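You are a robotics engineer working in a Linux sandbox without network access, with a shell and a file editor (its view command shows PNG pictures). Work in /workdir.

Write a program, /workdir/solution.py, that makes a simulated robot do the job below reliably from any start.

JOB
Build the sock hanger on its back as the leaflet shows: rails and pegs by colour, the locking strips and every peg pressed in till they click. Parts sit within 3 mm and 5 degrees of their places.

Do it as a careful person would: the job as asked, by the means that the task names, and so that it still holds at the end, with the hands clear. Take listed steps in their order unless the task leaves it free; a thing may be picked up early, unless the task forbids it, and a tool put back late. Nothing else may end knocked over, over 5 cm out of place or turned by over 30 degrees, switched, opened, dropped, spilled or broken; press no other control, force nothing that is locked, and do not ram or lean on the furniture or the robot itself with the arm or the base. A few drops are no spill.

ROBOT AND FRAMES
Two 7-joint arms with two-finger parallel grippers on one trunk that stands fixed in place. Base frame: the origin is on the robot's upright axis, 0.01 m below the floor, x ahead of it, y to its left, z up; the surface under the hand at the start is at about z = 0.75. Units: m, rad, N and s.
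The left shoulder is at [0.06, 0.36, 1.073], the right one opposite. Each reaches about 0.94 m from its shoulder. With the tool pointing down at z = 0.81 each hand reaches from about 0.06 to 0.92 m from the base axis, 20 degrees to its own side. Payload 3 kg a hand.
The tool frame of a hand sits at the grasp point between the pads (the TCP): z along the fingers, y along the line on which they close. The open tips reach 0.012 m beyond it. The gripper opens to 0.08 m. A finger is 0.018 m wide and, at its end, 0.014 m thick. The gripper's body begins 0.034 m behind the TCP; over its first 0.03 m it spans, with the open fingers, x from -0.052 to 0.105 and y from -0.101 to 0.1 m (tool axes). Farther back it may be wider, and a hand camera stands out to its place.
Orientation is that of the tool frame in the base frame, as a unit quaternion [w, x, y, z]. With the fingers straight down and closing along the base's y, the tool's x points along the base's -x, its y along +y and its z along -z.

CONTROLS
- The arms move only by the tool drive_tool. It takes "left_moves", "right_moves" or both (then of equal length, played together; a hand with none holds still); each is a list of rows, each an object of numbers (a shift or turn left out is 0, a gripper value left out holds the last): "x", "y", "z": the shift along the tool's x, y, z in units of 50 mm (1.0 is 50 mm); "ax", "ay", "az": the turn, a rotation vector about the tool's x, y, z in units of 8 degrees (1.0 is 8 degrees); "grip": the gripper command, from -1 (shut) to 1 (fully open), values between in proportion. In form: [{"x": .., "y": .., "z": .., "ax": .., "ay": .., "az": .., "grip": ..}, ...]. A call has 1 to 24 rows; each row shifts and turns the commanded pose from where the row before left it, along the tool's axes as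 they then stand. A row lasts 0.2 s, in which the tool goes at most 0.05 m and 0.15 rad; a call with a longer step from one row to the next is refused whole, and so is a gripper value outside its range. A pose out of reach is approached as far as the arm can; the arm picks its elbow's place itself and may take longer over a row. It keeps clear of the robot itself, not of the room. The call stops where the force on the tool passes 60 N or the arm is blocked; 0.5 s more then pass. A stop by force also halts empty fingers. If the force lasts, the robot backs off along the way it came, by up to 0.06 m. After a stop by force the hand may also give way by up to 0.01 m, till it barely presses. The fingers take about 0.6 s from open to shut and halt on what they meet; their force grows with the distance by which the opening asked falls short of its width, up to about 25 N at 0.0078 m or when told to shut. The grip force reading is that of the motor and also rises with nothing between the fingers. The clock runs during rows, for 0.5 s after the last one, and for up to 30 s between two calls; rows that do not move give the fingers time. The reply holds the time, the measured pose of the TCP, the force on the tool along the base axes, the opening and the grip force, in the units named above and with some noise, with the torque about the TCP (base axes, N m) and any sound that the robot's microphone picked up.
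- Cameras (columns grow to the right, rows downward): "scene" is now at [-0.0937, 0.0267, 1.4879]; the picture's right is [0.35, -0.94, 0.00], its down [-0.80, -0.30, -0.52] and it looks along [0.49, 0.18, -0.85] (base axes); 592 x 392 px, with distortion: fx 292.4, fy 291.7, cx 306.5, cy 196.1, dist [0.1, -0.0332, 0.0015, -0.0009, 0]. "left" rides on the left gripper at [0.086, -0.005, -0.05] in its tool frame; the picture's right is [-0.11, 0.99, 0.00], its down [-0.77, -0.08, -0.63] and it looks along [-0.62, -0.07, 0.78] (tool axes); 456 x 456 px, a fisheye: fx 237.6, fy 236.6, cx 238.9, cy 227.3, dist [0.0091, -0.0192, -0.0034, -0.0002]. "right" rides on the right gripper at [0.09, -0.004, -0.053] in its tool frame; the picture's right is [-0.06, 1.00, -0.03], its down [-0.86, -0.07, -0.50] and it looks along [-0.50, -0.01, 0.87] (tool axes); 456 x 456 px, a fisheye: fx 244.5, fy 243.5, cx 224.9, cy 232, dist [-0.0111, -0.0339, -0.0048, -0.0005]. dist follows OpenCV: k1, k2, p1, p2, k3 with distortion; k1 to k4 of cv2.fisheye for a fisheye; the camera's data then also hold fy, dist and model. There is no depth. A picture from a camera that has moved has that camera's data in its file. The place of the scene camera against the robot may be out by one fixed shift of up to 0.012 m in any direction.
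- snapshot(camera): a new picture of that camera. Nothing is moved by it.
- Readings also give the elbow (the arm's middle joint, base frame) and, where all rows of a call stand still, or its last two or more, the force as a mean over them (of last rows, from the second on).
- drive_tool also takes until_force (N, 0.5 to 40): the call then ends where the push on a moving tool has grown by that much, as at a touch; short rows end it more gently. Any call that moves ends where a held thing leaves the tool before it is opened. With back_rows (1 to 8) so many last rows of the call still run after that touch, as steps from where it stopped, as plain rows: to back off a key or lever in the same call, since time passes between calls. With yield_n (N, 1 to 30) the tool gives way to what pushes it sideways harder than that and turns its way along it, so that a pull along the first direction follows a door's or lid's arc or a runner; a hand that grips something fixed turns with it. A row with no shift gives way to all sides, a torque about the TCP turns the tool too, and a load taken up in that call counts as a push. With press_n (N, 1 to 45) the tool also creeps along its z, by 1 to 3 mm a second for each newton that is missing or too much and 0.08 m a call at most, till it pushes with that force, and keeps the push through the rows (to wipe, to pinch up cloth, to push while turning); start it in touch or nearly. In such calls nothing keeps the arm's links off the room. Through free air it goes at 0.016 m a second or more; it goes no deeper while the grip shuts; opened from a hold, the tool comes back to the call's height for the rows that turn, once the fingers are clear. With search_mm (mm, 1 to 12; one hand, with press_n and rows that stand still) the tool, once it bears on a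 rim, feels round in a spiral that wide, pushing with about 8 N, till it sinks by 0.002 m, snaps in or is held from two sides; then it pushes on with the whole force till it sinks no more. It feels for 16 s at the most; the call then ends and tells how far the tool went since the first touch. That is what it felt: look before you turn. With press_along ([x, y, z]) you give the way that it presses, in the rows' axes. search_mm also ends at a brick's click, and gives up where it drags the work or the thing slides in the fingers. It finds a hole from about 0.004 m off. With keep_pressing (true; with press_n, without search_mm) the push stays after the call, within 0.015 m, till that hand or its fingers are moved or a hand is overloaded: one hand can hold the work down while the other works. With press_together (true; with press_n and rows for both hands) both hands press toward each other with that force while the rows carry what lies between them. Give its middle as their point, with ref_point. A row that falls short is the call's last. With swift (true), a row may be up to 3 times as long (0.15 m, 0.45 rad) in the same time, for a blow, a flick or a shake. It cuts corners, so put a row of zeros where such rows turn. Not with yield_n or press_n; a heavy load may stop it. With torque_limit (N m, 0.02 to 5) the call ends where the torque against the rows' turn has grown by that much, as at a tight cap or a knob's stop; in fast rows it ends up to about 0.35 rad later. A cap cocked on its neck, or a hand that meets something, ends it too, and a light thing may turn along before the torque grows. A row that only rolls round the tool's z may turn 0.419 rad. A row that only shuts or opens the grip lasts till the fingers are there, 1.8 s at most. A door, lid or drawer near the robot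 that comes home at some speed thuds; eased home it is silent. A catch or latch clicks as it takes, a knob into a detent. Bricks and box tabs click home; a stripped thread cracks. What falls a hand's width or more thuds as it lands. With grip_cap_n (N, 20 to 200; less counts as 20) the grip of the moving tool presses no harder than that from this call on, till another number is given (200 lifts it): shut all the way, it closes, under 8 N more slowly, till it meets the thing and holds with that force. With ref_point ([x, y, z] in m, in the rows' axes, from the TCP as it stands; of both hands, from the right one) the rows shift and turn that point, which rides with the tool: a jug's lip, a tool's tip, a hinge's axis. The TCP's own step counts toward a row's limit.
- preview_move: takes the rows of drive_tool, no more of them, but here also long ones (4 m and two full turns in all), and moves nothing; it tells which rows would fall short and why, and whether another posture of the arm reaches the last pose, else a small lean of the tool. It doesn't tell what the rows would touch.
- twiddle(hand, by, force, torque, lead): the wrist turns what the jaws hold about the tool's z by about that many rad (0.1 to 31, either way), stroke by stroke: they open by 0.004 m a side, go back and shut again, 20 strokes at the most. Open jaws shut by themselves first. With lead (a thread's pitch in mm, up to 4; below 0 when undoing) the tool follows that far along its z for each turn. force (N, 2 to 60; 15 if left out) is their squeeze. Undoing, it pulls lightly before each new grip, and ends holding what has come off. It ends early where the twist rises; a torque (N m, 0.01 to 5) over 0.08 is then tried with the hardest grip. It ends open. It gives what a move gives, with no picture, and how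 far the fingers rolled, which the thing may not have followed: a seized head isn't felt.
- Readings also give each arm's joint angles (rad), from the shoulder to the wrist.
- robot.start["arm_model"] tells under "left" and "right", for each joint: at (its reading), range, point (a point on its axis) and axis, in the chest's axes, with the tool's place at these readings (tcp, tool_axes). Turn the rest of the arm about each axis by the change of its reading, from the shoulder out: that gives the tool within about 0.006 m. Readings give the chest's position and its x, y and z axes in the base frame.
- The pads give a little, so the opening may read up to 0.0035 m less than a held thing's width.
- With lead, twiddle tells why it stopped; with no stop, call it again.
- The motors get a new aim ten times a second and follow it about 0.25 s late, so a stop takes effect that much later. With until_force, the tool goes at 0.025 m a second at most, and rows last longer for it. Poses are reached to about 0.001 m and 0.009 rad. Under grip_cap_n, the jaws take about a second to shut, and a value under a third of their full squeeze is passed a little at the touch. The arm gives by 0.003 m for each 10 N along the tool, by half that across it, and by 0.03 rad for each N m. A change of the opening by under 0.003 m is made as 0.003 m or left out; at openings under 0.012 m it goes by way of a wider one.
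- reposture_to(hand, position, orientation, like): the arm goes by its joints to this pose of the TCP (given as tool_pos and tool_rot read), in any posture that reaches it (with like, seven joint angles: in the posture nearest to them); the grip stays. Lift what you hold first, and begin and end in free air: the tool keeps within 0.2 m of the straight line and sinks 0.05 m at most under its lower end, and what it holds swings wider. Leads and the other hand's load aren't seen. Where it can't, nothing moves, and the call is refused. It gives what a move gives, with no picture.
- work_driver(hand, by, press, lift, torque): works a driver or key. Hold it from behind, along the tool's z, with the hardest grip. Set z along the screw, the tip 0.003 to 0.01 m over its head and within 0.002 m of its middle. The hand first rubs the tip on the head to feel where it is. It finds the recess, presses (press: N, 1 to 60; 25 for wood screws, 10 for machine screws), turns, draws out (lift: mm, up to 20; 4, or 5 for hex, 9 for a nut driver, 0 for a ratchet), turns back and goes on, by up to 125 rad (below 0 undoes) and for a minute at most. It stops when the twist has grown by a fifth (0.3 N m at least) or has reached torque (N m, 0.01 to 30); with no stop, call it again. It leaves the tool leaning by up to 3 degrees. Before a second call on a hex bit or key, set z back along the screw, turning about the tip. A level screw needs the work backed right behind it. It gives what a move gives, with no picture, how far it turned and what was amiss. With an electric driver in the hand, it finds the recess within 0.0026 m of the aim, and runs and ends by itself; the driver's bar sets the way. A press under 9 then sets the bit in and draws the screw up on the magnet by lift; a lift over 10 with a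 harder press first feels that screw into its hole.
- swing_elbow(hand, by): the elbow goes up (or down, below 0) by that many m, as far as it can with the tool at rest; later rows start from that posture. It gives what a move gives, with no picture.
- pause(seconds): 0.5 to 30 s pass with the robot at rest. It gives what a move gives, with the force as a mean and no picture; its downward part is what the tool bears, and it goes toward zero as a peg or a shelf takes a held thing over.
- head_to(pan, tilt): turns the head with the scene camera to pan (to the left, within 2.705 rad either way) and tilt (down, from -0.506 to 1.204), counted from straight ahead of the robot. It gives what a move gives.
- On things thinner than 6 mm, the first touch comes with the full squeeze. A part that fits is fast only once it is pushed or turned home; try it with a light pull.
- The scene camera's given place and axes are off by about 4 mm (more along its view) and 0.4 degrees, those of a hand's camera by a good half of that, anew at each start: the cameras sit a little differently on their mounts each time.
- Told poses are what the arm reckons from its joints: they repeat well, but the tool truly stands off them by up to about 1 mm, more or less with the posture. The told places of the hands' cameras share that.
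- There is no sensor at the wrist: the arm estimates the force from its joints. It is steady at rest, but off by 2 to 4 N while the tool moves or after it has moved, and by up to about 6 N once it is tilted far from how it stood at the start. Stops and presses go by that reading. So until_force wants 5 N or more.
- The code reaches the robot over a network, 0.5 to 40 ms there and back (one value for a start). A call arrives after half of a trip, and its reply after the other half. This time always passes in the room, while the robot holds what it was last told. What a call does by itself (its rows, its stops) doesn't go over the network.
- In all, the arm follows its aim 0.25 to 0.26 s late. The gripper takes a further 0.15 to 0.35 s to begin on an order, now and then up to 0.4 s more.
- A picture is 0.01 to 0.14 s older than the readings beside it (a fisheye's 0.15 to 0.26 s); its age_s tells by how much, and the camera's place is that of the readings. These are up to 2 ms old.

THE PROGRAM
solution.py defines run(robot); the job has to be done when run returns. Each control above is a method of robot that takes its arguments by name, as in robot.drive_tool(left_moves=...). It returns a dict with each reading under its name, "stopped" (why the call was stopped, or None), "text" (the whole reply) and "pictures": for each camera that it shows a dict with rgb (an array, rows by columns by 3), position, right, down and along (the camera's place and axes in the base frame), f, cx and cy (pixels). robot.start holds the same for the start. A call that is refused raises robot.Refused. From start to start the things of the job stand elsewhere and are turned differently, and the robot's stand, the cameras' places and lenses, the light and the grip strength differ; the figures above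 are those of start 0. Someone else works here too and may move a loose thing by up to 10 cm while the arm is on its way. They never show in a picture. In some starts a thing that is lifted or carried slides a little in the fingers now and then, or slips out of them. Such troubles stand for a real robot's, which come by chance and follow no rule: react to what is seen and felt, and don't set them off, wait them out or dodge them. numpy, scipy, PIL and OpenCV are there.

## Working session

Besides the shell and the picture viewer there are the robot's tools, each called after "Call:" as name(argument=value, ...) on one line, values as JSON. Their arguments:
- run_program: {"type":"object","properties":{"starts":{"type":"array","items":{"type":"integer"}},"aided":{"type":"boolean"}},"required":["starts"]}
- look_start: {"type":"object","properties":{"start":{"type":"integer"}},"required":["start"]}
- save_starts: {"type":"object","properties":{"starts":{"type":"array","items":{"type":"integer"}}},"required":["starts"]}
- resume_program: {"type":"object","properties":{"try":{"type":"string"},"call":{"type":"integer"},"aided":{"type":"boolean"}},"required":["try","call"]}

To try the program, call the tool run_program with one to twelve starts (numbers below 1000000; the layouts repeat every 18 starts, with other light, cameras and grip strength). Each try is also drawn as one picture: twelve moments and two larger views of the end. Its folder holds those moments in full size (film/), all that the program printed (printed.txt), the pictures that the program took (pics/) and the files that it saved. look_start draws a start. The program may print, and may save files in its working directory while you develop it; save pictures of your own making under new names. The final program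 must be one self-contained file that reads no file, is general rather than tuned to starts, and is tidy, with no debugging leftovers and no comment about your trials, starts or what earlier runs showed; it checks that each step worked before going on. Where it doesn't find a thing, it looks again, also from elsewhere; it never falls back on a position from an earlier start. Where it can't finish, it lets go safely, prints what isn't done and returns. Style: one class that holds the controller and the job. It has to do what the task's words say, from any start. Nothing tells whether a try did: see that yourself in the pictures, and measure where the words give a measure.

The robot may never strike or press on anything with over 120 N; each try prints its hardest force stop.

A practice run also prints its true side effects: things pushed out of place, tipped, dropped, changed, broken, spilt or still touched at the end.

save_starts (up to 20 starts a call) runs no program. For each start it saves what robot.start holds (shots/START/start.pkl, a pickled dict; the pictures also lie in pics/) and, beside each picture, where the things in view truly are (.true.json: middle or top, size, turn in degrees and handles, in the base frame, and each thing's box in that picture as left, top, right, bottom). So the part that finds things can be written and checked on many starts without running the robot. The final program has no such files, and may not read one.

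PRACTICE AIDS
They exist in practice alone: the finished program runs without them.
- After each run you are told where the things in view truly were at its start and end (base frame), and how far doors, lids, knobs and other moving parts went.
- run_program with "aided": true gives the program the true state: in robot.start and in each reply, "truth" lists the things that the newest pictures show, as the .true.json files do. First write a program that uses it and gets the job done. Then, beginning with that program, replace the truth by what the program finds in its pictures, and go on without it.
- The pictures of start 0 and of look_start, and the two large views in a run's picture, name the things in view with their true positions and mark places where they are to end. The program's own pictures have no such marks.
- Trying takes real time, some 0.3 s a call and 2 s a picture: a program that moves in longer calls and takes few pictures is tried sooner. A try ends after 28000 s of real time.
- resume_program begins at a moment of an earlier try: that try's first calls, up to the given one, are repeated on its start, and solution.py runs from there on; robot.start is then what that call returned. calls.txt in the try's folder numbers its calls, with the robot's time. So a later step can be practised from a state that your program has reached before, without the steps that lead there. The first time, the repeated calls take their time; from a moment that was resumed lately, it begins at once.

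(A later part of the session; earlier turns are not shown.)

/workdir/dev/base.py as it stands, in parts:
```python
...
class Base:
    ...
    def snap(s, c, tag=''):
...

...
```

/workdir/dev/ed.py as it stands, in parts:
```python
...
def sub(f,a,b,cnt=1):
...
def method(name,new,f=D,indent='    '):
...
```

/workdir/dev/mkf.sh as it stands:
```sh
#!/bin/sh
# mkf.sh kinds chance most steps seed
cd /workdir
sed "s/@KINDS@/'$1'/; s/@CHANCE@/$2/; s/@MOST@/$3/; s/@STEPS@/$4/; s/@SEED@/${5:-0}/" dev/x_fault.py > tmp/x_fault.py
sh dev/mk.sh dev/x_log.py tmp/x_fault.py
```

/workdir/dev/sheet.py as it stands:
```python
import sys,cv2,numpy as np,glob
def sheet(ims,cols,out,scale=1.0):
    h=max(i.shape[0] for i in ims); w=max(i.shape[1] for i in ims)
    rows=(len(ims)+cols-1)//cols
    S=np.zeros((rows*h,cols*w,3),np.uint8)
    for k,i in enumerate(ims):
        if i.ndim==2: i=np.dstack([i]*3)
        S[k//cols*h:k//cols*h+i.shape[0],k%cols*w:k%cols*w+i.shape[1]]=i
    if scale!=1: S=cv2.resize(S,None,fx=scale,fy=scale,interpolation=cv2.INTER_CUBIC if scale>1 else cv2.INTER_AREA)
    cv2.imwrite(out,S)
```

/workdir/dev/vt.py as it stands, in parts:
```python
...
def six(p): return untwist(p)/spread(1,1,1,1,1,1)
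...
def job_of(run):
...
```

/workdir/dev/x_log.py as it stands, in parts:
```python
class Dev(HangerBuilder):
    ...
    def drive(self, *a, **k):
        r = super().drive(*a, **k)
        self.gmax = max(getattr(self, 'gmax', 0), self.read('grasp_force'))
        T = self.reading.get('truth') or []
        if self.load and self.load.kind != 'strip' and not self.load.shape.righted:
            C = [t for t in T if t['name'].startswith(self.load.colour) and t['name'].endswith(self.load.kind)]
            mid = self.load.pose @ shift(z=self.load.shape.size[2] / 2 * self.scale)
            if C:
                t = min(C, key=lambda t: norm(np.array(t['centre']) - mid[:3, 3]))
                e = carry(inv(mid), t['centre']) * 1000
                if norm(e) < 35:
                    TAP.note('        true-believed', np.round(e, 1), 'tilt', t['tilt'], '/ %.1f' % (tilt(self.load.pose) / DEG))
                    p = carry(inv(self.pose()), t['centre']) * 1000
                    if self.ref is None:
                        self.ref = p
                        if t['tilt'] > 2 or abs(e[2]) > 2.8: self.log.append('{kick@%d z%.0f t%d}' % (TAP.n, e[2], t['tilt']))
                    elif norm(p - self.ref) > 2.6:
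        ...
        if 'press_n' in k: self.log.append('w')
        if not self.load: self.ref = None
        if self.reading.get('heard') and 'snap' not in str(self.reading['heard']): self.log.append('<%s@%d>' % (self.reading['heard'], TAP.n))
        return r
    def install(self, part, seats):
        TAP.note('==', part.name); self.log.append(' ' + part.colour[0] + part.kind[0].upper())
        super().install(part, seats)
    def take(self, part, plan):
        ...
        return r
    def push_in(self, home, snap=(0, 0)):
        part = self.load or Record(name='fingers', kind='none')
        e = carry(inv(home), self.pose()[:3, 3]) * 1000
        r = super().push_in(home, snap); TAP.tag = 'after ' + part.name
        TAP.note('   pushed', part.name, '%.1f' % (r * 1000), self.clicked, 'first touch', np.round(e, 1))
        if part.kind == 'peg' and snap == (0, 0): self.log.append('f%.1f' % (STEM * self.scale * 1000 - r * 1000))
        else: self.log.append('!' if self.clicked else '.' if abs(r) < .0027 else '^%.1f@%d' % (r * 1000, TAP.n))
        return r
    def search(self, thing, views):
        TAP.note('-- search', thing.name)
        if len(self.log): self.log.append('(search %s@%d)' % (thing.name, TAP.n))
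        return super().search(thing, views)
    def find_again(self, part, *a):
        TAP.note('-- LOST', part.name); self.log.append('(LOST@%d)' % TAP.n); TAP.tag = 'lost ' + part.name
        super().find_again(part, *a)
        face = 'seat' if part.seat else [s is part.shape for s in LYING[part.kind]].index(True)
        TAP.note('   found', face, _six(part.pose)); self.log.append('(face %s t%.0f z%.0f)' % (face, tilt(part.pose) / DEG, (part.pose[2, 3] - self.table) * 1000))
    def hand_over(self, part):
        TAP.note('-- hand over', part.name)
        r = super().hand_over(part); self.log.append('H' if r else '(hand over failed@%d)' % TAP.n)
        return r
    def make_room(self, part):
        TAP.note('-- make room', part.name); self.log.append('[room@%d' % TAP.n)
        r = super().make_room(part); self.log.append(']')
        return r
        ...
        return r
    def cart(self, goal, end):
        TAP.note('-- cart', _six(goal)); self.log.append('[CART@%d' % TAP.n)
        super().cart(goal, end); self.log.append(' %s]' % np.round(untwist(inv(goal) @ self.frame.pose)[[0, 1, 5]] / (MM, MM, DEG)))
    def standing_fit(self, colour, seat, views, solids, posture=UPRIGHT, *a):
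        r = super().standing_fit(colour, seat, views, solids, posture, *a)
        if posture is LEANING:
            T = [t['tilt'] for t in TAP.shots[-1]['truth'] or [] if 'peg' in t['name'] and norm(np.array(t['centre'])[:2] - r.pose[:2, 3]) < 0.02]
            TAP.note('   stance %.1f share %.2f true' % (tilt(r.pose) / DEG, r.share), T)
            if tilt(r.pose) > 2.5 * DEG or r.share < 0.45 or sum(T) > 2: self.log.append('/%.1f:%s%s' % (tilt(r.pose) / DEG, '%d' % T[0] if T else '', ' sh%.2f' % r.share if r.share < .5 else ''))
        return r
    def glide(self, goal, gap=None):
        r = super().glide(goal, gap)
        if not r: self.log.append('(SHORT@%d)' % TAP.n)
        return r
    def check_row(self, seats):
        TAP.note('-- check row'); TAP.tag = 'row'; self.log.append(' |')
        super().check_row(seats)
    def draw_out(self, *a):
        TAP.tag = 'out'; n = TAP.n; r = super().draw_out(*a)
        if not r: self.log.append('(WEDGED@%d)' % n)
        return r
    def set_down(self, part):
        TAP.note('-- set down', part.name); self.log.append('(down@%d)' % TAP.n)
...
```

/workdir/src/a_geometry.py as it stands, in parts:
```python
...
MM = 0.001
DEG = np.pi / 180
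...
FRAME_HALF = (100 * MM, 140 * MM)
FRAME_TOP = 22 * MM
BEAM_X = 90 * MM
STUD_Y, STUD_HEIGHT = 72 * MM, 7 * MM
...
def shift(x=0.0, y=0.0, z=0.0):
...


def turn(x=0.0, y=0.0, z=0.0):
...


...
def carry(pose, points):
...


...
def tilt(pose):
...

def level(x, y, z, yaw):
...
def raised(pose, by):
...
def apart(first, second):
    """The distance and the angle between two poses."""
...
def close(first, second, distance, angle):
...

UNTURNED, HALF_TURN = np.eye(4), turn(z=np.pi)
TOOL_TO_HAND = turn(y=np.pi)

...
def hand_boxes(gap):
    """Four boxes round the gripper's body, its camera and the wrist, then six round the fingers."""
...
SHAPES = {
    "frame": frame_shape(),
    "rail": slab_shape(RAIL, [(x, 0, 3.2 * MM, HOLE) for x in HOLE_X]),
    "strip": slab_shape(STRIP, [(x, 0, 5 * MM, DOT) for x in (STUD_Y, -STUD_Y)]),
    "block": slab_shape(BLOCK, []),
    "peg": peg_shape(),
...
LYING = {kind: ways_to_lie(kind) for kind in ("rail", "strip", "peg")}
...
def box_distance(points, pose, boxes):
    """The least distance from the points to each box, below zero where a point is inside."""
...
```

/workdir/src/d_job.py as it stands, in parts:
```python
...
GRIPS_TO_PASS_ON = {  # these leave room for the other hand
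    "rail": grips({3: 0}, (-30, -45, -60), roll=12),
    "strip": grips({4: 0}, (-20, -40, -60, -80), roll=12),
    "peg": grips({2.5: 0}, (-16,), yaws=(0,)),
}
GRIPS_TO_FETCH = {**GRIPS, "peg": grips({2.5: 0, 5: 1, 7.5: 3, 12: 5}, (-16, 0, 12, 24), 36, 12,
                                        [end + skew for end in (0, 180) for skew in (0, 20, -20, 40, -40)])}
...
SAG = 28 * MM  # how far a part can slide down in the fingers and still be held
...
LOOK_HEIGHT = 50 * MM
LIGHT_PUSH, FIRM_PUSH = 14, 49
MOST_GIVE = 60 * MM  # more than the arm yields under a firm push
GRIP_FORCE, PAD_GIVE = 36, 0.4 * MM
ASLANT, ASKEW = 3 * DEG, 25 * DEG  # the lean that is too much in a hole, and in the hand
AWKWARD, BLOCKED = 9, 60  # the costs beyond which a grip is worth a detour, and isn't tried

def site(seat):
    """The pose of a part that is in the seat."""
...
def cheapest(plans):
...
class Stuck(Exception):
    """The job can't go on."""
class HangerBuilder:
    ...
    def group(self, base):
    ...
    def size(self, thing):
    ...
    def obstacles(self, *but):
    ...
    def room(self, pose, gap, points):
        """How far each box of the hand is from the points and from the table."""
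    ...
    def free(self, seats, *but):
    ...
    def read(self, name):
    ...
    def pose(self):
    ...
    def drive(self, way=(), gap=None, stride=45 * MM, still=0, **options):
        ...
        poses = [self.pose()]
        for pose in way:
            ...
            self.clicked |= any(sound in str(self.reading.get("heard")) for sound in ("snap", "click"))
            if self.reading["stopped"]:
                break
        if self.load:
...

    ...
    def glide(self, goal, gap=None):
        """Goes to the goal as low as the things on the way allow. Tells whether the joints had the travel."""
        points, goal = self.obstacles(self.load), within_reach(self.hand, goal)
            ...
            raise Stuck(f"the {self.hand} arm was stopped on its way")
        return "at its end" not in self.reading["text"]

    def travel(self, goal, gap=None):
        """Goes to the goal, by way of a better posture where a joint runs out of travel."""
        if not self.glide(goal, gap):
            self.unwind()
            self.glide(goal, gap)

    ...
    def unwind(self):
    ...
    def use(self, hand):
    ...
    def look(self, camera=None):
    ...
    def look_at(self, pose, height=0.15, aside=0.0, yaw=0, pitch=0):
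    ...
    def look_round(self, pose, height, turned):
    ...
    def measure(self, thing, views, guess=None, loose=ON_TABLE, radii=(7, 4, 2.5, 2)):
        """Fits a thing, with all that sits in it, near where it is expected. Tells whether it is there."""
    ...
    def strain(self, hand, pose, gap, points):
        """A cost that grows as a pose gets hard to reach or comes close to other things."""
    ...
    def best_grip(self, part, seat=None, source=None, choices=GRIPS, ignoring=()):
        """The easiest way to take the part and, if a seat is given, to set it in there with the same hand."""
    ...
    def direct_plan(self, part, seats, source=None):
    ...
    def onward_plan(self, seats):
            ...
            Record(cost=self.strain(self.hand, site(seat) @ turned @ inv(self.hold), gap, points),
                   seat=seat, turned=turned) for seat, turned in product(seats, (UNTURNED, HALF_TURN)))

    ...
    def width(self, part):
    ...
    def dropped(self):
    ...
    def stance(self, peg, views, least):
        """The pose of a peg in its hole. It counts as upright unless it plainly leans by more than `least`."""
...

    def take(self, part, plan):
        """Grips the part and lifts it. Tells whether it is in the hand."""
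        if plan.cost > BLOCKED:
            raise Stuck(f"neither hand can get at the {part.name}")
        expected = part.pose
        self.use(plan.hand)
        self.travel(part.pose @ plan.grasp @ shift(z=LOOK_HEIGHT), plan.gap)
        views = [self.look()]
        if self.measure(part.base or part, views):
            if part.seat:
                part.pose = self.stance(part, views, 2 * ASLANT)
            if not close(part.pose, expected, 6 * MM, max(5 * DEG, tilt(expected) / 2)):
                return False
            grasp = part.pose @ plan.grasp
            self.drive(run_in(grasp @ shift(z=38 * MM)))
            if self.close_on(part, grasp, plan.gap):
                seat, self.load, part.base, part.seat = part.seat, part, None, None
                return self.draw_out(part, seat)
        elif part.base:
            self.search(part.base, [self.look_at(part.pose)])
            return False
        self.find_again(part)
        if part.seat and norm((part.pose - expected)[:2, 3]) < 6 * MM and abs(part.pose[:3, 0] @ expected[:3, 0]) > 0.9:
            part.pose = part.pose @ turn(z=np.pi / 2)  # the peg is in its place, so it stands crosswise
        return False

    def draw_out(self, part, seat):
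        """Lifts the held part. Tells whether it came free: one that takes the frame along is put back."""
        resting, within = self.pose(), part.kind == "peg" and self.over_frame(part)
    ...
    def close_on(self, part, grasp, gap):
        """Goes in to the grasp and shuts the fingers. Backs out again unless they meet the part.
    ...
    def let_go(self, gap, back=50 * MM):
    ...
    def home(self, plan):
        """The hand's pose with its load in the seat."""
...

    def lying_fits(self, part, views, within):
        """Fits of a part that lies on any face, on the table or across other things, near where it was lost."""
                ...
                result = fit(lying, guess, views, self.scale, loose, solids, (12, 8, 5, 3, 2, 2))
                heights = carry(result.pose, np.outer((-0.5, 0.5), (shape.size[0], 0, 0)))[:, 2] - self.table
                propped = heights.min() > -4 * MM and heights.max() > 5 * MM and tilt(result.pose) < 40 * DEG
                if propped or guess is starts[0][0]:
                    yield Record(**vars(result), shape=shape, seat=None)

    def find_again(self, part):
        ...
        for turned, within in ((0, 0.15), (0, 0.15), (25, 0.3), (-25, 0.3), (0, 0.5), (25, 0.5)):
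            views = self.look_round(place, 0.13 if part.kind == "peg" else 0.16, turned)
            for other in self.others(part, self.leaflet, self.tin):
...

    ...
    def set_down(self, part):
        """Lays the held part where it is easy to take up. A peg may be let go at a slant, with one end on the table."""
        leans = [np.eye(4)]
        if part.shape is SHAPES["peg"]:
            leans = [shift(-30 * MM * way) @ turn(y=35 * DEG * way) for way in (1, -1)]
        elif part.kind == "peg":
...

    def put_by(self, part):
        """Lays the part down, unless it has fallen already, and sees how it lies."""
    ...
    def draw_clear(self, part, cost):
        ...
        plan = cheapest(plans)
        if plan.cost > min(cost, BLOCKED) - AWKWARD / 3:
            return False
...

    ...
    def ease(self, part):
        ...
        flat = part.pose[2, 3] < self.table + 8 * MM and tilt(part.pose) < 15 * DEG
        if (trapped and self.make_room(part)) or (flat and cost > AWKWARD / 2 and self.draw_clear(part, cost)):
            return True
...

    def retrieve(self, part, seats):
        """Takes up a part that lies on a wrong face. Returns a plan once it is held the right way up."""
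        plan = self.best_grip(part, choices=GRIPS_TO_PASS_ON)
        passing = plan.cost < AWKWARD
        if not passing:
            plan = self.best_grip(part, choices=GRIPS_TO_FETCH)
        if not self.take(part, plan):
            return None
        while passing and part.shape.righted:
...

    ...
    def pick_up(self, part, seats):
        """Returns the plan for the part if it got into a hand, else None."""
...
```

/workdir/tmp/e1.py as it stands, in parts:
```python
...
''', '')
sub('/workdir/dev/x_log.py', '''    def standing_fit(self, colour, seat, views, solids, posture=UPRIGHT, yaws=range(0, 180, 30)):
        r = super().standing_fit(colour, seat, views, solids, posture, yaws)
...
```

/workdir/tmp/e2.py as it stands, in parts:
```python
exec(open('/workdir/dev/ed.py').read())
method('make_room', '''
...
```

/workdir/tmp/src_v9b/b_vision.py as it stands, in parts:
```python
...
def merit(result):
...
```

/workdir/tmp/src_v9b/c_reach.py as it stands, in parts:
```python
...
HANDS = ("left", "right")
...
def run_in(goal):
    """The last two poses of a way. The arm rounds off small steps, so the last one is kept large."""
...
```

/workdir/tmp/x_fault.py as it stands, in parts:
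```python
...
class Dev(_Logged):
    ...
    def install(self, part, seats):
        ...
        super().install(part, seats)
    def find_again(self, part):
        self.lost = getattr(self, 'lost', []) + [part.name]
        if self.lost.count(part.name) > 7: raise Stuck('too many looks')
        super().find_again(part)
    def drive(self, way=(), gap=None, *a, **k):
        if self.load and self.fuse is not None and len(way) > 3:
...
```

```bash
cd /workdir && cat > tmp/e3.py <<'EOF'
exec(open('/workdir/dev/ed.py').read())
sub(D, '''            if self.reading["stopped"]:
                break''', '''            if self.reading["stopped"] or self.fell_short():
                break''')
sub(D, '''    def drive(self, way=(), gap=None''', '''    def fell_short(self):
        return "out of reach" in self.reading["text"]

    def drive(self, way=(), gap=None''')
sub(D, '''        """Goes to the goal as low as the things on the way allow. Tells whether the joints had the travel."""''',
       '''        """Goes to the goal as low as the things on the way allow."""''')
sub(D, '''        return "at its end" not in self.reading["text"]
''', '')
sub(D, '''        if not self.glide(goal, gap):
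            self.unwind()''', '''        self.glide(goal, gap)
        if self.fell_short():
            self.unwind()''')
sub('/workdir/dev/x_log.py', '''        r = super().glide(goal, gap)
        if not r: self.log.append('(SHORT@%d)' % TAP.n)
        return r''', '''        super().glide(goal, gap)
        if self.fell_short(): self.log.append('(SHORT@%d)' % TAP.n)''')
method('make_room', '''
    def make_room(self, part, cost):
        """Moves a loose peg that makes the grip on a fallen one cost that much. Tells whether there was any."""
        loose = [peg for peg in self.things if peg.seat and not peg.done]
        plan = self.best_grip(part, choices=GRIPS_TO_FETCH, ignoring=loose)
        if plan.cost > min(cost, BLOCKED) - SLIGHT:
            return False

        def in_way(seat):
            points = carry(site(seat), SHAPES["peg"].hull * self.scale)
            return box_distance(points, part.pose @ plan.grasp, hand_boxes(plan.gap)).min() < 8 * MM

        peg = next((peg for peg in loose if in_way(peg.seat)), None)
        stands = [stand for stand in self.free(self.stands) if not in_way(stand)]
        if peg and self.direct_plan(peg, stands).cost < BLOCKED:
            self.install(peg, stands)
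        elif peg and self.take(peg, self.best_grip(peg)):
            self.put_by(peg)
        return peg is not None
''')
sub(D, 'trapped and self.make_room(part))', 'trapped and self.make_room(part, cost))')
sub('/workdir/dev/x_log.py', '''    def make_room(self, part):''', '''    def make_room(self, part, cost):''')
sub('/workdir/dev/x_log.py', "self.log.append('[room@%d' % TAP.n)\n        r = super().make_room(part);", "self.log.append('[room@%d c%d' % (TAP.n, min(cost, 999)))\n        r = super().make_room(part, cost);")
sub(D, 'AWKWARD, BLOCKED = 9, 60  # the costs beyond which a grip is worth a detour, and isn\'t tried',
       'SLIGHT, AWKWARD, BLOCKED = 3, 9, 60  # costs of a grip: no matter, worth a detour, not to be tried')
sub(D, 'AWKWARD / 3', 'SLIGHT', 0)
sub(D, '''        plan = self.best_grip(part, choices=GRIPS_TO_PASS_ON)
        passing = plan.cost < AWKWARD
        if not passing:
            plan = self.best_grip(part, choices=GRIPS_TO_FETCH)
        if not self.take(part, plan):
''', '''        to_pass, to_fetch = (self.best_grip(part, choices=choices) for choices in (GRIPS_TO_PASS_ON, GRIPS_TO_FETCH))
        passing = to_pass.cost < to_fetch.cost + SLIGHT
        if not self.take(part, to_pass if passing else to_fetch):
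''')
sub(D, 'leans = [shift(-30 * MM * way) @ turn(y=35 * DEG * way) for way in (1, -1)]',
       'leans = [shift(-30 * MM) @ turn(y=35 * DEG) @ turned for turned in (UNTURNED, HALF_TURN)]')
sub(D, 'leans = [np.eye(4)]', 'leans = [UNTURNED]')
method('cart', '''
    def cart(self, goal, end):
        """Takes the frame by a side, tips it up on one end (1 or -1 along its y) and slides it to the goal."""
        start, gap = self.frame.pose, self.width(self.strips[0]) + 11 * MM
        hinge = shift(y=end * FRAME_HALF[1] * self.scale)
        arc = [hinge @ turn(x=-end * angle * DEG) @ inv(hinge) for angle in range(0, 17, 2)]
        way = [start @ pose for pose in arc] + [goal @ pose for pose in arc[::-1]]
        here, there = self.obstacles(*self.strips), self.obstacles(*self.group(self.frame))
        handles = [raised(level(*np.array([x, -end * STUD_Y, z * MM]) * self.scale, yaw * DEG), 12 * MM)
                   for x, z, yaw in product((BEAM_X, -BEAM_X), (14, 18, 22), (90, -90))]
        plan = cheapest(Record(cost=self.strain(hand, start @ handle, gap, here) + 200 * (handle[2, 3] - FRAME_TOP)
                               + max(self.strain(hand, pose @ handle, gap, there) for pose in way),
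                               hand=hand, handle=handle) for hand, handle in product(HANDS, handles))
        if plan.cost > 2 * AWKWARD:
            raise Stuck("neither hand can move the frame")
        self.use(plan.hand)
        self.travel(raised(start @ plan.handle, LOOK_HEIGHT), gap)
        if self.close_on(self.strips[0], start @ plan.handle, gap):
            self.drive([pose @ plan.handle for pose in way], stride=12 * MM)
            self.let_go(gap)
        self.search(self.frame, [self.look_at(goal, 0.2)])
''')
sub(D, 'GRIP_FORCE, PAD_GIVE = 36, 0.4 * MM', 'GRIP_FORCE, PAD_GIVE = 42, 0.4 * MM')
method('push_in', '''
    def push_in(self, home, snap=(0, 0)):
        """Pushes straight down, then takes the push off. Returns how high over home the hand stayed.

        The push gets firm where it is resisted between the two heights of `snap`, and light again
        where that gives way before the part could slip in the fingers. The arm yields sideways
        under load, so every step also steers it back over the seat.
        """
        aim, limit = self.pose(), LIGHT_PUSH
        for _ in range(30):
            height, push = self.pose()[2, 3] - home[2, 3], self.read("wrist_force")[2]
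            if snap[0] < height < snap[1] and push > 7:
                limit = FIRM_PUSH
            if self.clicked or push > limit or height < -SAG or self.dropped():
                break
            goal = raised(home, height - 2.5 * MM)
            aim = goal @ inv(self.pose()) @ aim
            if self.drive([goal], still=1) or apart(aim, self.pose())[0] > MOST_GIVE:
                aim = self.pose()
            if self.pose()[2, 3] < goal[2, 3] and push < 0.8 * self.read("grasp_force"):
                limit = LIGHT_PUSH
        self.drive([self.pose() @ inv(aim) @ self.pose()], stride=6 * MM)
        return height
''')
sub(D, '''            if not self.load:
                plan = self.pick_up(part, self.free(untried, part))
                if plan is None:
                    continue
                misses, first_hold = 0, self.hold
''', '''            if not self.load:
                misses = int(part.kind == "peg" and not part.seat)  # a peg that has lain is felt for, as after a miss
                plan, first_hold = self.pick_up(part, self.free(untried, part)), self.hold
                if plan is None:
                    continue
''')
sub(D, '''                return self.draw_out(part, seat)
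        elif part.base:
            self.search(part.base, [self.look_at(part.pose)])
            return False
        self.find_again(part)
        if part.seat and norm((part.pose - expected)[:2, 3]) < 6 * MM and abs(part.pose[:3, 0] @ expected[:3, 0]) > 0.9:
            part.pose = part.pose @ turn(z=np.pi / 2)  # the peg is in its place, so it stands crosswise
        return False
''', '''                return self.draw_out(part, seat)
            self.find_again(part)
            if part.seat and any(close(part.pose @ turned, expected, 6 * MM, 25 * DEG) for turned in EITHER_WAY):
                part.pose = part.pose @ turn(z=np.pi / 2)  # the peg is in its place, so it stands crosswise
        elif part.base:
            self.search(part.base, [self.look_at(part.pose)])
        else:
            self.find_again(part, views)
        return False
''')
sub(D, '(UNTURNED, HALF_TURN)', 'EITHER_WAY', 0)
sub(A, 'UNTURNED, HALF_TURN = np.eye(4), turn(z=np.pi)\n', 'UNTURNED = np.eye(4)\nEITHER_WAY = UNTURNED, turn(z=np.pi)\n')
sub(D, 'def find_again(self, part):', 'def find_again(self, part, views_at_hand=()):')
sub(D, '''            views = self.look_round(place, 0.13 if part.kind == "peg" else 0.16, turned)''',
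       '''            views = [*self.look_round(place, 0.13 if part.kind == "peg" else 0.16, turned), *views_at_hand]''')
sub('/workdir/dev/x_fault.py', 'def find_again(self, part):', 'def find_again(self, part, *a):')
sub('/workdir/dev/x_fault.py', 'super().find_again(part)', 'super().find_again(part, *a)')
sub('/workdir/dev/x_fault.py', '> 7: raise', '> 11: raise')
EOF
python3 tmp/e3.py; grep -n "HALF_TURN" src/*.py; cat > tmp/t170.py <<'EOF'
exec(open('/workdir/dev/vt.py').read())
j,V=job_of('046_start170')
for v in V:
    v.pose=raised(v.pose,-j.height_errors.get(v.cam,0))
    if v.hand is not None: v.hand=raised(v.hand,-j.height_errors.get(v.cam,0))
part=next(t for t in j.things if t.name=='blue peg 10')
for a,b in ((297,305),(306,314),(315,323),(324,332)):
    vs=[v for v in V if a<=v.n<=b]
    sc=[v for v in vs if v.cam=='scene'][0]; hv=[v for v in vs if v.cam!='scene']
    j.look=lambda c=None: sc
    for views in (hv[:3],hv):
        part.pose=level(.648,-.338,j.table,0)
        R=sorted(j.lying_fits(part,views,.15),key=lambda r:-(merit(r)-min(tilt(r.pose),.1)))
        print(a,len(views),[(int(r.shape is LYING['peg'][1]),round(merit(r),2),six(r.pose).round().tolist()) for r in R[:2]], [(round(merit(r),2),six(r.pose).round().tolist()) for r in R if r.shape is LYING['peg'][0]][:2])
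print([t for t in hv[-1].truth if t['tilt']>5])
EOF
python3 tmp/t170.py
```

```text
297 3 [(1, np.float64(1.02), [646.0, -338.0, 750.0, -0.0, 21.0, -19.0]), (1, np.float64(1.01), [648.0, -338.0, 749.0, 6.0, 20.0, -20.0])] [(np.float64(0.64), [641.0, -334.0, 739.0, -0.0, 0.0, -23.0]), (np.float64(0.62), [637.0, -334.0, 744.0, -0.0, 0.0, -23.0])]
297 4 [(1, np.float64(0.86), [647.0, -340.0, 752.0, 34.0, -4.0, 154.0]), (1, np.float64(0.81), [647.0, -338.0, 750.0, 1.0, 21.0, -19.0])] [(np.float64(0.68), [642.0, -337.0, 739.0, -0.0, 0.0, -18.0]), (np.float64(0.66), [642.0, -337.0, 739.0, -0.0, 0.0, -18.0])]
306 3 [(1, np.float64(0.83), [649.0, -337.0, 746.0, 11.0, 17.0, -21.0]), (1, np.float64(0.78), [649.0, -337.0, 746.0, 11.0, 17.0, -21.0])] [(np.float64(0.55), [643.0, -334.0, 739.0, -0.0, -0.0, -24.0]), (np.float64(0.54), [643.0, -334.0, 739.0, -0.0, -0.0, -24.0])]
306 4 [(0, np.float64(0.72), [643.0, -334.0, 739.0, -0.0, -0.0, -24.0]), (0, np.float64(0.72), [643.0, -334.0, 739.0, -0.0, -0.0, -24.0])] [(np.float64(0.72), [643.0, -334.0, 739.0, -0.0, -0.0, -24.0]), (np.float64(0.72), [643.0, -334.0, 739.0, -0.0, -0.0, -24.0])]
315 3 [(1, np.float64(0.87), [649.0, -338.0, 747.0, 8.0, 17.0, -20.0]), (1, np.float64(0.85), [649.0, -338.0, 747.0, 8.0, 17.0, -20.0])] [(np.float64(0.65), [644.0, -334.0, 739.0, -0.0, 0.0, -27.0]), (np.float64(0.65), [644.0, -334.0, 739.0, 0.0, 0.0, -27.0])]
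315 4 [(0, np.float64(0.69), [643.0, -335.0, 740.0, -0.0, -0.0, -23.0]), (0, np.float64(0.69), [643.0, -335.0, 740.0, -0.0, -0.0, -23.0])] [(np.float64(0.69), [643.0, -335.0, 740.0, -0.0, -0.0, -23.0]), (np.float64(0.69), [643.0, -335.0, 740.0, -0.0, -0.0, -23.0])]
324 3 [(1, np.float64(0.89), [649.0, -338.0, 747.0, 9.0, 18.0, -20.0]), (1, np.float64(0.88), [649.0, -338.0, 747.0, 9.0, 17.0, -20.0])] [(np.float64(0.62), [644.0, -334.0, 739.0, -0.0, 0.0, -26.0]), (np.float64(0.62), [644.0, -334.0, 739.0, -0.0, 0.0, -26.0])]
324 4 [(1, np.float64(0.79), [648.0, -337.0, 750.0, 33.0, -9.0, 162.0]), (1, np.float64(0.77), [646.0, -337.0, 749.0, 8.0, 23.0, -20.0])] [(np.float64(0.65), [643.0, -335.0, 739.0, -0.0, -0.0, -24.0]), (np.float64(0.65), [643.0, -335.0, 739.0, -0.0, -0.0, -24.0])]
[{'name': 'blue swivel peg', 'centre': [0.647, -0.338, 0.757], 'size': [0.014, 0.021, 0.071], 'yaw': -107.0, 'tilt': 113, 'foot_top_z': [0.733, 0.781]}]
```

```bash
cd /workdir && cat > tmp/e4.py <<'EOF'
exec(open('/workdir/dev/ed.py').read())
sub(D, '''                heights = carry(result.pose, np.outer((-0.5, 0.5), (shape.size[0], 0, 0)))[:, 2] - self.table
                propped = heights.min() > -4 * MM and heights.max() > 5 * MM and tilt(result.pose) < 40 * DEG
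                if propped or guess is starts[0][0]:
''', '''                if guess is starts[0][0] or self.propped(shape, result.pose):
''')
sub(D, '''    def lying_fits(self''', '''    def propped(self, shape, pose):
        """Whether a lying shape at this pose has an end off the table, and nothing sunk into it."""
        ends = carry(pose, np.outer((-0.5, 0.5), (shape.size[0], 0, 0)))
        lowest = carry(pose, shape.edges[:, 0] * self.scale)[:, 2].min()
        return ends[:, 2].max() > self.table + 5 * MM and lowest > self.table - 4 * MM and tilt(pose) < 40 * DEG

    def lying_fits(self''')
EOF
python3 tmp/e4.py; sed -i 's/round(merit(r),2)/round(float(merit(r)),2)/g' tmp/t170.py; python3 tmp/t170.py | cut -c1-130; ls tmp/*.py | tr '\n' ' '; cat tmp/lf2.py
```

```text
297 3 [(0, 1.73, [644.0, -338.0, 747.0, 2.0, 24.0, -18.0]), (0, 1.72, [644.0, -338.0, 747.0, 2.0, 24.0, -18.0])] [(1.73, [644.0, -
297 4 [(0, 1.61, [644.0, -338.0, 747.0, 2.0, 24.0, -18.0]), (0, 1.6, [644.0, -338.0, 747.0, 2.0, 24.0, -18.0])] [(1.61, [644.0, -3
306 3 [(0, 1.52, [643.0, -338.0, 748.0, -0.0, 24.0, -17.0]), (0, 1.52, [643.0, -338.0, 748.0, -0.0, 24.0, -17.0])] [(1.52, [643.0,
306 4 [(0, 1.5, [643.0, -338.0, 748.0, 0.0, 25.0, -17.0]), (0, 1.5, [643.0, -338.0, 748.0, 0.0, 25.0, -17.0])] [(1.5, [643.0, -338
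315 3 [(0, 1.33, [643.0, -338.0, 748.0, -0.0, 24.0, -17.0]), (0, 1.32, [643.0, -338.0, 748.0, -0.0, 24.0, -17.0])] [(1.33, [643.0,
315 4 [(0, 1.34, [643.0, -338.0, 748.0, 0.0, 24.0, -17.0]), (0, 1.34, [643.0, -338.0, 748.0, -0.0, 24.0, -17.0])] [(1.34, [643.0, 
324 3 [(0, 1.49, [643.0, -338.0, 748.0, 1.0, 24.0, -17.0]), (0, 1.48, [643.0, -338.0, 748.0, 1.0, 24.0, -17.0])] [(1.49, [643.0, -
324 4 [(0, 1.46, [643.0, -338.0, 748.0, 1.0, 24.0, -17.0]), (0, 1.45, [643.0, -338.0, 748.0, 1.0, 24.0, -17.0])] [(1.46, [643.0, -
[{'name': 'blue swivel peg', 'centre': [0.647, -0.338, 0.757], 'size': [0.014, 0.021, 0.071], 'yaw': -107.0, 'tilt': 113, 'foot_to
tmp/barfit.py tmp/bg.py tmp/bz.py tmp/bz2.py tmp/cal3.py tmp/ck0.py tmp/ck1.py tmp/col.py tmp/e1.py tmp/e10.py tmp/e2.py tmp/e3.py tmp/e4.py tmp/e5.py tmp/e6.py tmp/e7.py tmp/e8.py tmp/e9.py tmp/fs.py tmp/g1.py tmp/g94.py tmp/ge.py tmp/jj.py tmp/ky.py tmp/l1.py tmp/l2.py tmp/l3.py tmp/l4.py tmp/l5.py tmp/l6.py tmp/l7.py tmp/l8.py tmp/l91.py tmp/lf.py tmp/lf2.py tmp/m1.py tmp/maps.py tmp/mc.py tmp/mk1.py tmp/mkbar.py tmp/mkrail.py tmp/peg_slide.py tmp/prof.py tmp/railfit.py tmp/reach.py tmp/sd.py tmp/sf.py tmp/sp.py tmp/st.py tmp/sw.py tmp/sw2.py tmp/sw3.py tmp/t1.py tmp/t170.py tmp/t2.py tmp/t3.py tmp/t4.py tmp/t5.py tmp/t6.py tmp/t7.py tmp/t8.py tmp/t9.py tmp/tk0.py tmp/tk1.py tmp/tl.py tmp/truth.py tmp/x_fault.py tmp/x_par.py tmp/x_probe.py tmp/x_res.py tmp/x_slant.py tmp/xr.py tmp/z.py tmp/z2.py exec(open('/workdir/dev/vt.py').read())
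def case(f):
    run,S=pickle.load(open(f,'rb'))
    j=HangerBuilder.__new__(HangerBuilder);j.__dict__.update(pickle.load(open(f'/workdir/runs/{run}/state.pkl','rb')))
    for t in j.things: t.shape=SHAPES[t.kind]
    V=[view_of(s['pic'],camera_pose(s['pic'])@j.mounts[s['cam']],*(() if s['cam']=='scene' else (hand_of(s['reading'],s['cam']),s['reading'][s['cam']+'_finger_gap']))) for s in S]
    part=next(t for t in j.things if t.name==S[0]['tag'][5:]);j.look=lambda c:V[3]
    part.base=None
    j.measure(j.frame,V[:3],None,*ROUGHLY);j.measure(j.block,V[:3])
    T=[t for s in S for t in s['truth'] if t['name'].startswith(part.colour) and 'peg' in t['name'] and t['tilt']>40]
    return j,part,V[:3],T[0] if T else None
if __name__=='__main__':
  for f in sorted(glob.glob('/workdir/tmp/lost/*%s*.pkl'%sys.argv[1])):
    j,part,vs,T=case(f);t0=time.time()
    R=sorted(j.lying_fits(part,vs,.5),key=lambda r:-(merit(r)-min(tilt(r.pose),.1)))
    print(f[-9:-4],'true t',T and T['tilt'],'z %.0f'%((T['centre'][2]-j.table)*1e3) if T else '','%.0fs'%(time.time()-t0))
    for r in R[:int(sys.argv[2])]:
        mid=r.pose@shift(z=r.shape.size[2]/2*j.scale)
        print('    f%d sup %.2f sh %.2f n%d t%.0f'%([s is r.shape for s in LYING['peg']].index(True),r.support,r.share,r.count,tilt(r.pose)/DEG),'err',np.round(carry(inv(mid),T['centre'])*1e3,1) if T else '')
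```

```bash
cd /workdir && cat > tmp/e5.py <<'EOF'
exec(open('/workdir/dev/ed.py').read())
sub(D, 'def find_again(self, part, views_at_hand=()):', 'def find_again(self, part):')
sub(D, '''            views = [*self.look_round(place, 0.13 if part.kind == "peg" else 0.16, turned), *views_at_hand]''',
   '''            views = self.look_round(place, 0.13 if part.kind == "peg" else 0.16, turned)''')
method('take', '''
    def take(self, part, plan):
        """Grips the part and lifts it. Tells whether it is in the hand."""
        if plan.cost > BLOCKED:
            raise Stuck(f"neither hand can get at the {part.name}")
        expected = part.pose
        self.use(plan.hand)
        self.travel(part.pose @ plan.grasp @ shift(z=LOOK_HEIGHT), plan.gap)
        views = [self.look()]
        if not self.measure(part.base or part, views):
            if part.base:
                self.search(part.base, [self.look_at(part.pose)])
            else:
                self.find_again(part)
            return False
        if part.seat:
            part.pose = self.stance(part, views, 2 * ASLANT)
        if not close(part.pose, expected, 6 * MM, max(5 * DEG, tilt(expected) / 2)):
            return False
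        self.drive(run_in(part.pose @ plan.grasp @ shift(z=38 * MM)))
        if self.close_on(part, part.pose @ plan.grasp, plan.gap):
            seat, self.load, part.base, part.seat = part.seat, part, None, None
            return self.draw_out(part, seat)
        self.find_again(part)
        if part.seat and any(close(part.pose @ turned, expected, 6 * MM, 25 * DEG) for turned in EITHER_WAY):
            part.pose = part.pose @ turn(z=np.pi / 2)  # the peg is in its place, so it stands crosswise
        return False
''')
EOF
python3 tmp/e5.py; python3 tmp/lf2.py "" 1 2>&1 | paste - - | cut -c1-130 | head -40; sh dev/mkf.sh "peg" 0.5 4 6 6
```

```text
58_00 true t 91 z 6 18s	    f1 sup 0.65 sh 0.78 n282 t0 err [-1.3 -0.  -1.5]
72_00 true t None  19s	Traceback (most recent call last):
  File "/workdir/tmp/lf2.py", line 19, in <module>	    print('    f%d sup %.2f sh %.2f n%d t%.0f'%([s is r.shape for s in LYING['p
                                                ~~~~~~~~~~~~~~~~~~~~~~~~~~~~~~~~~~~~~~~~~~^^^^^^	ValueError: True is not in list
1935 solution.py
```

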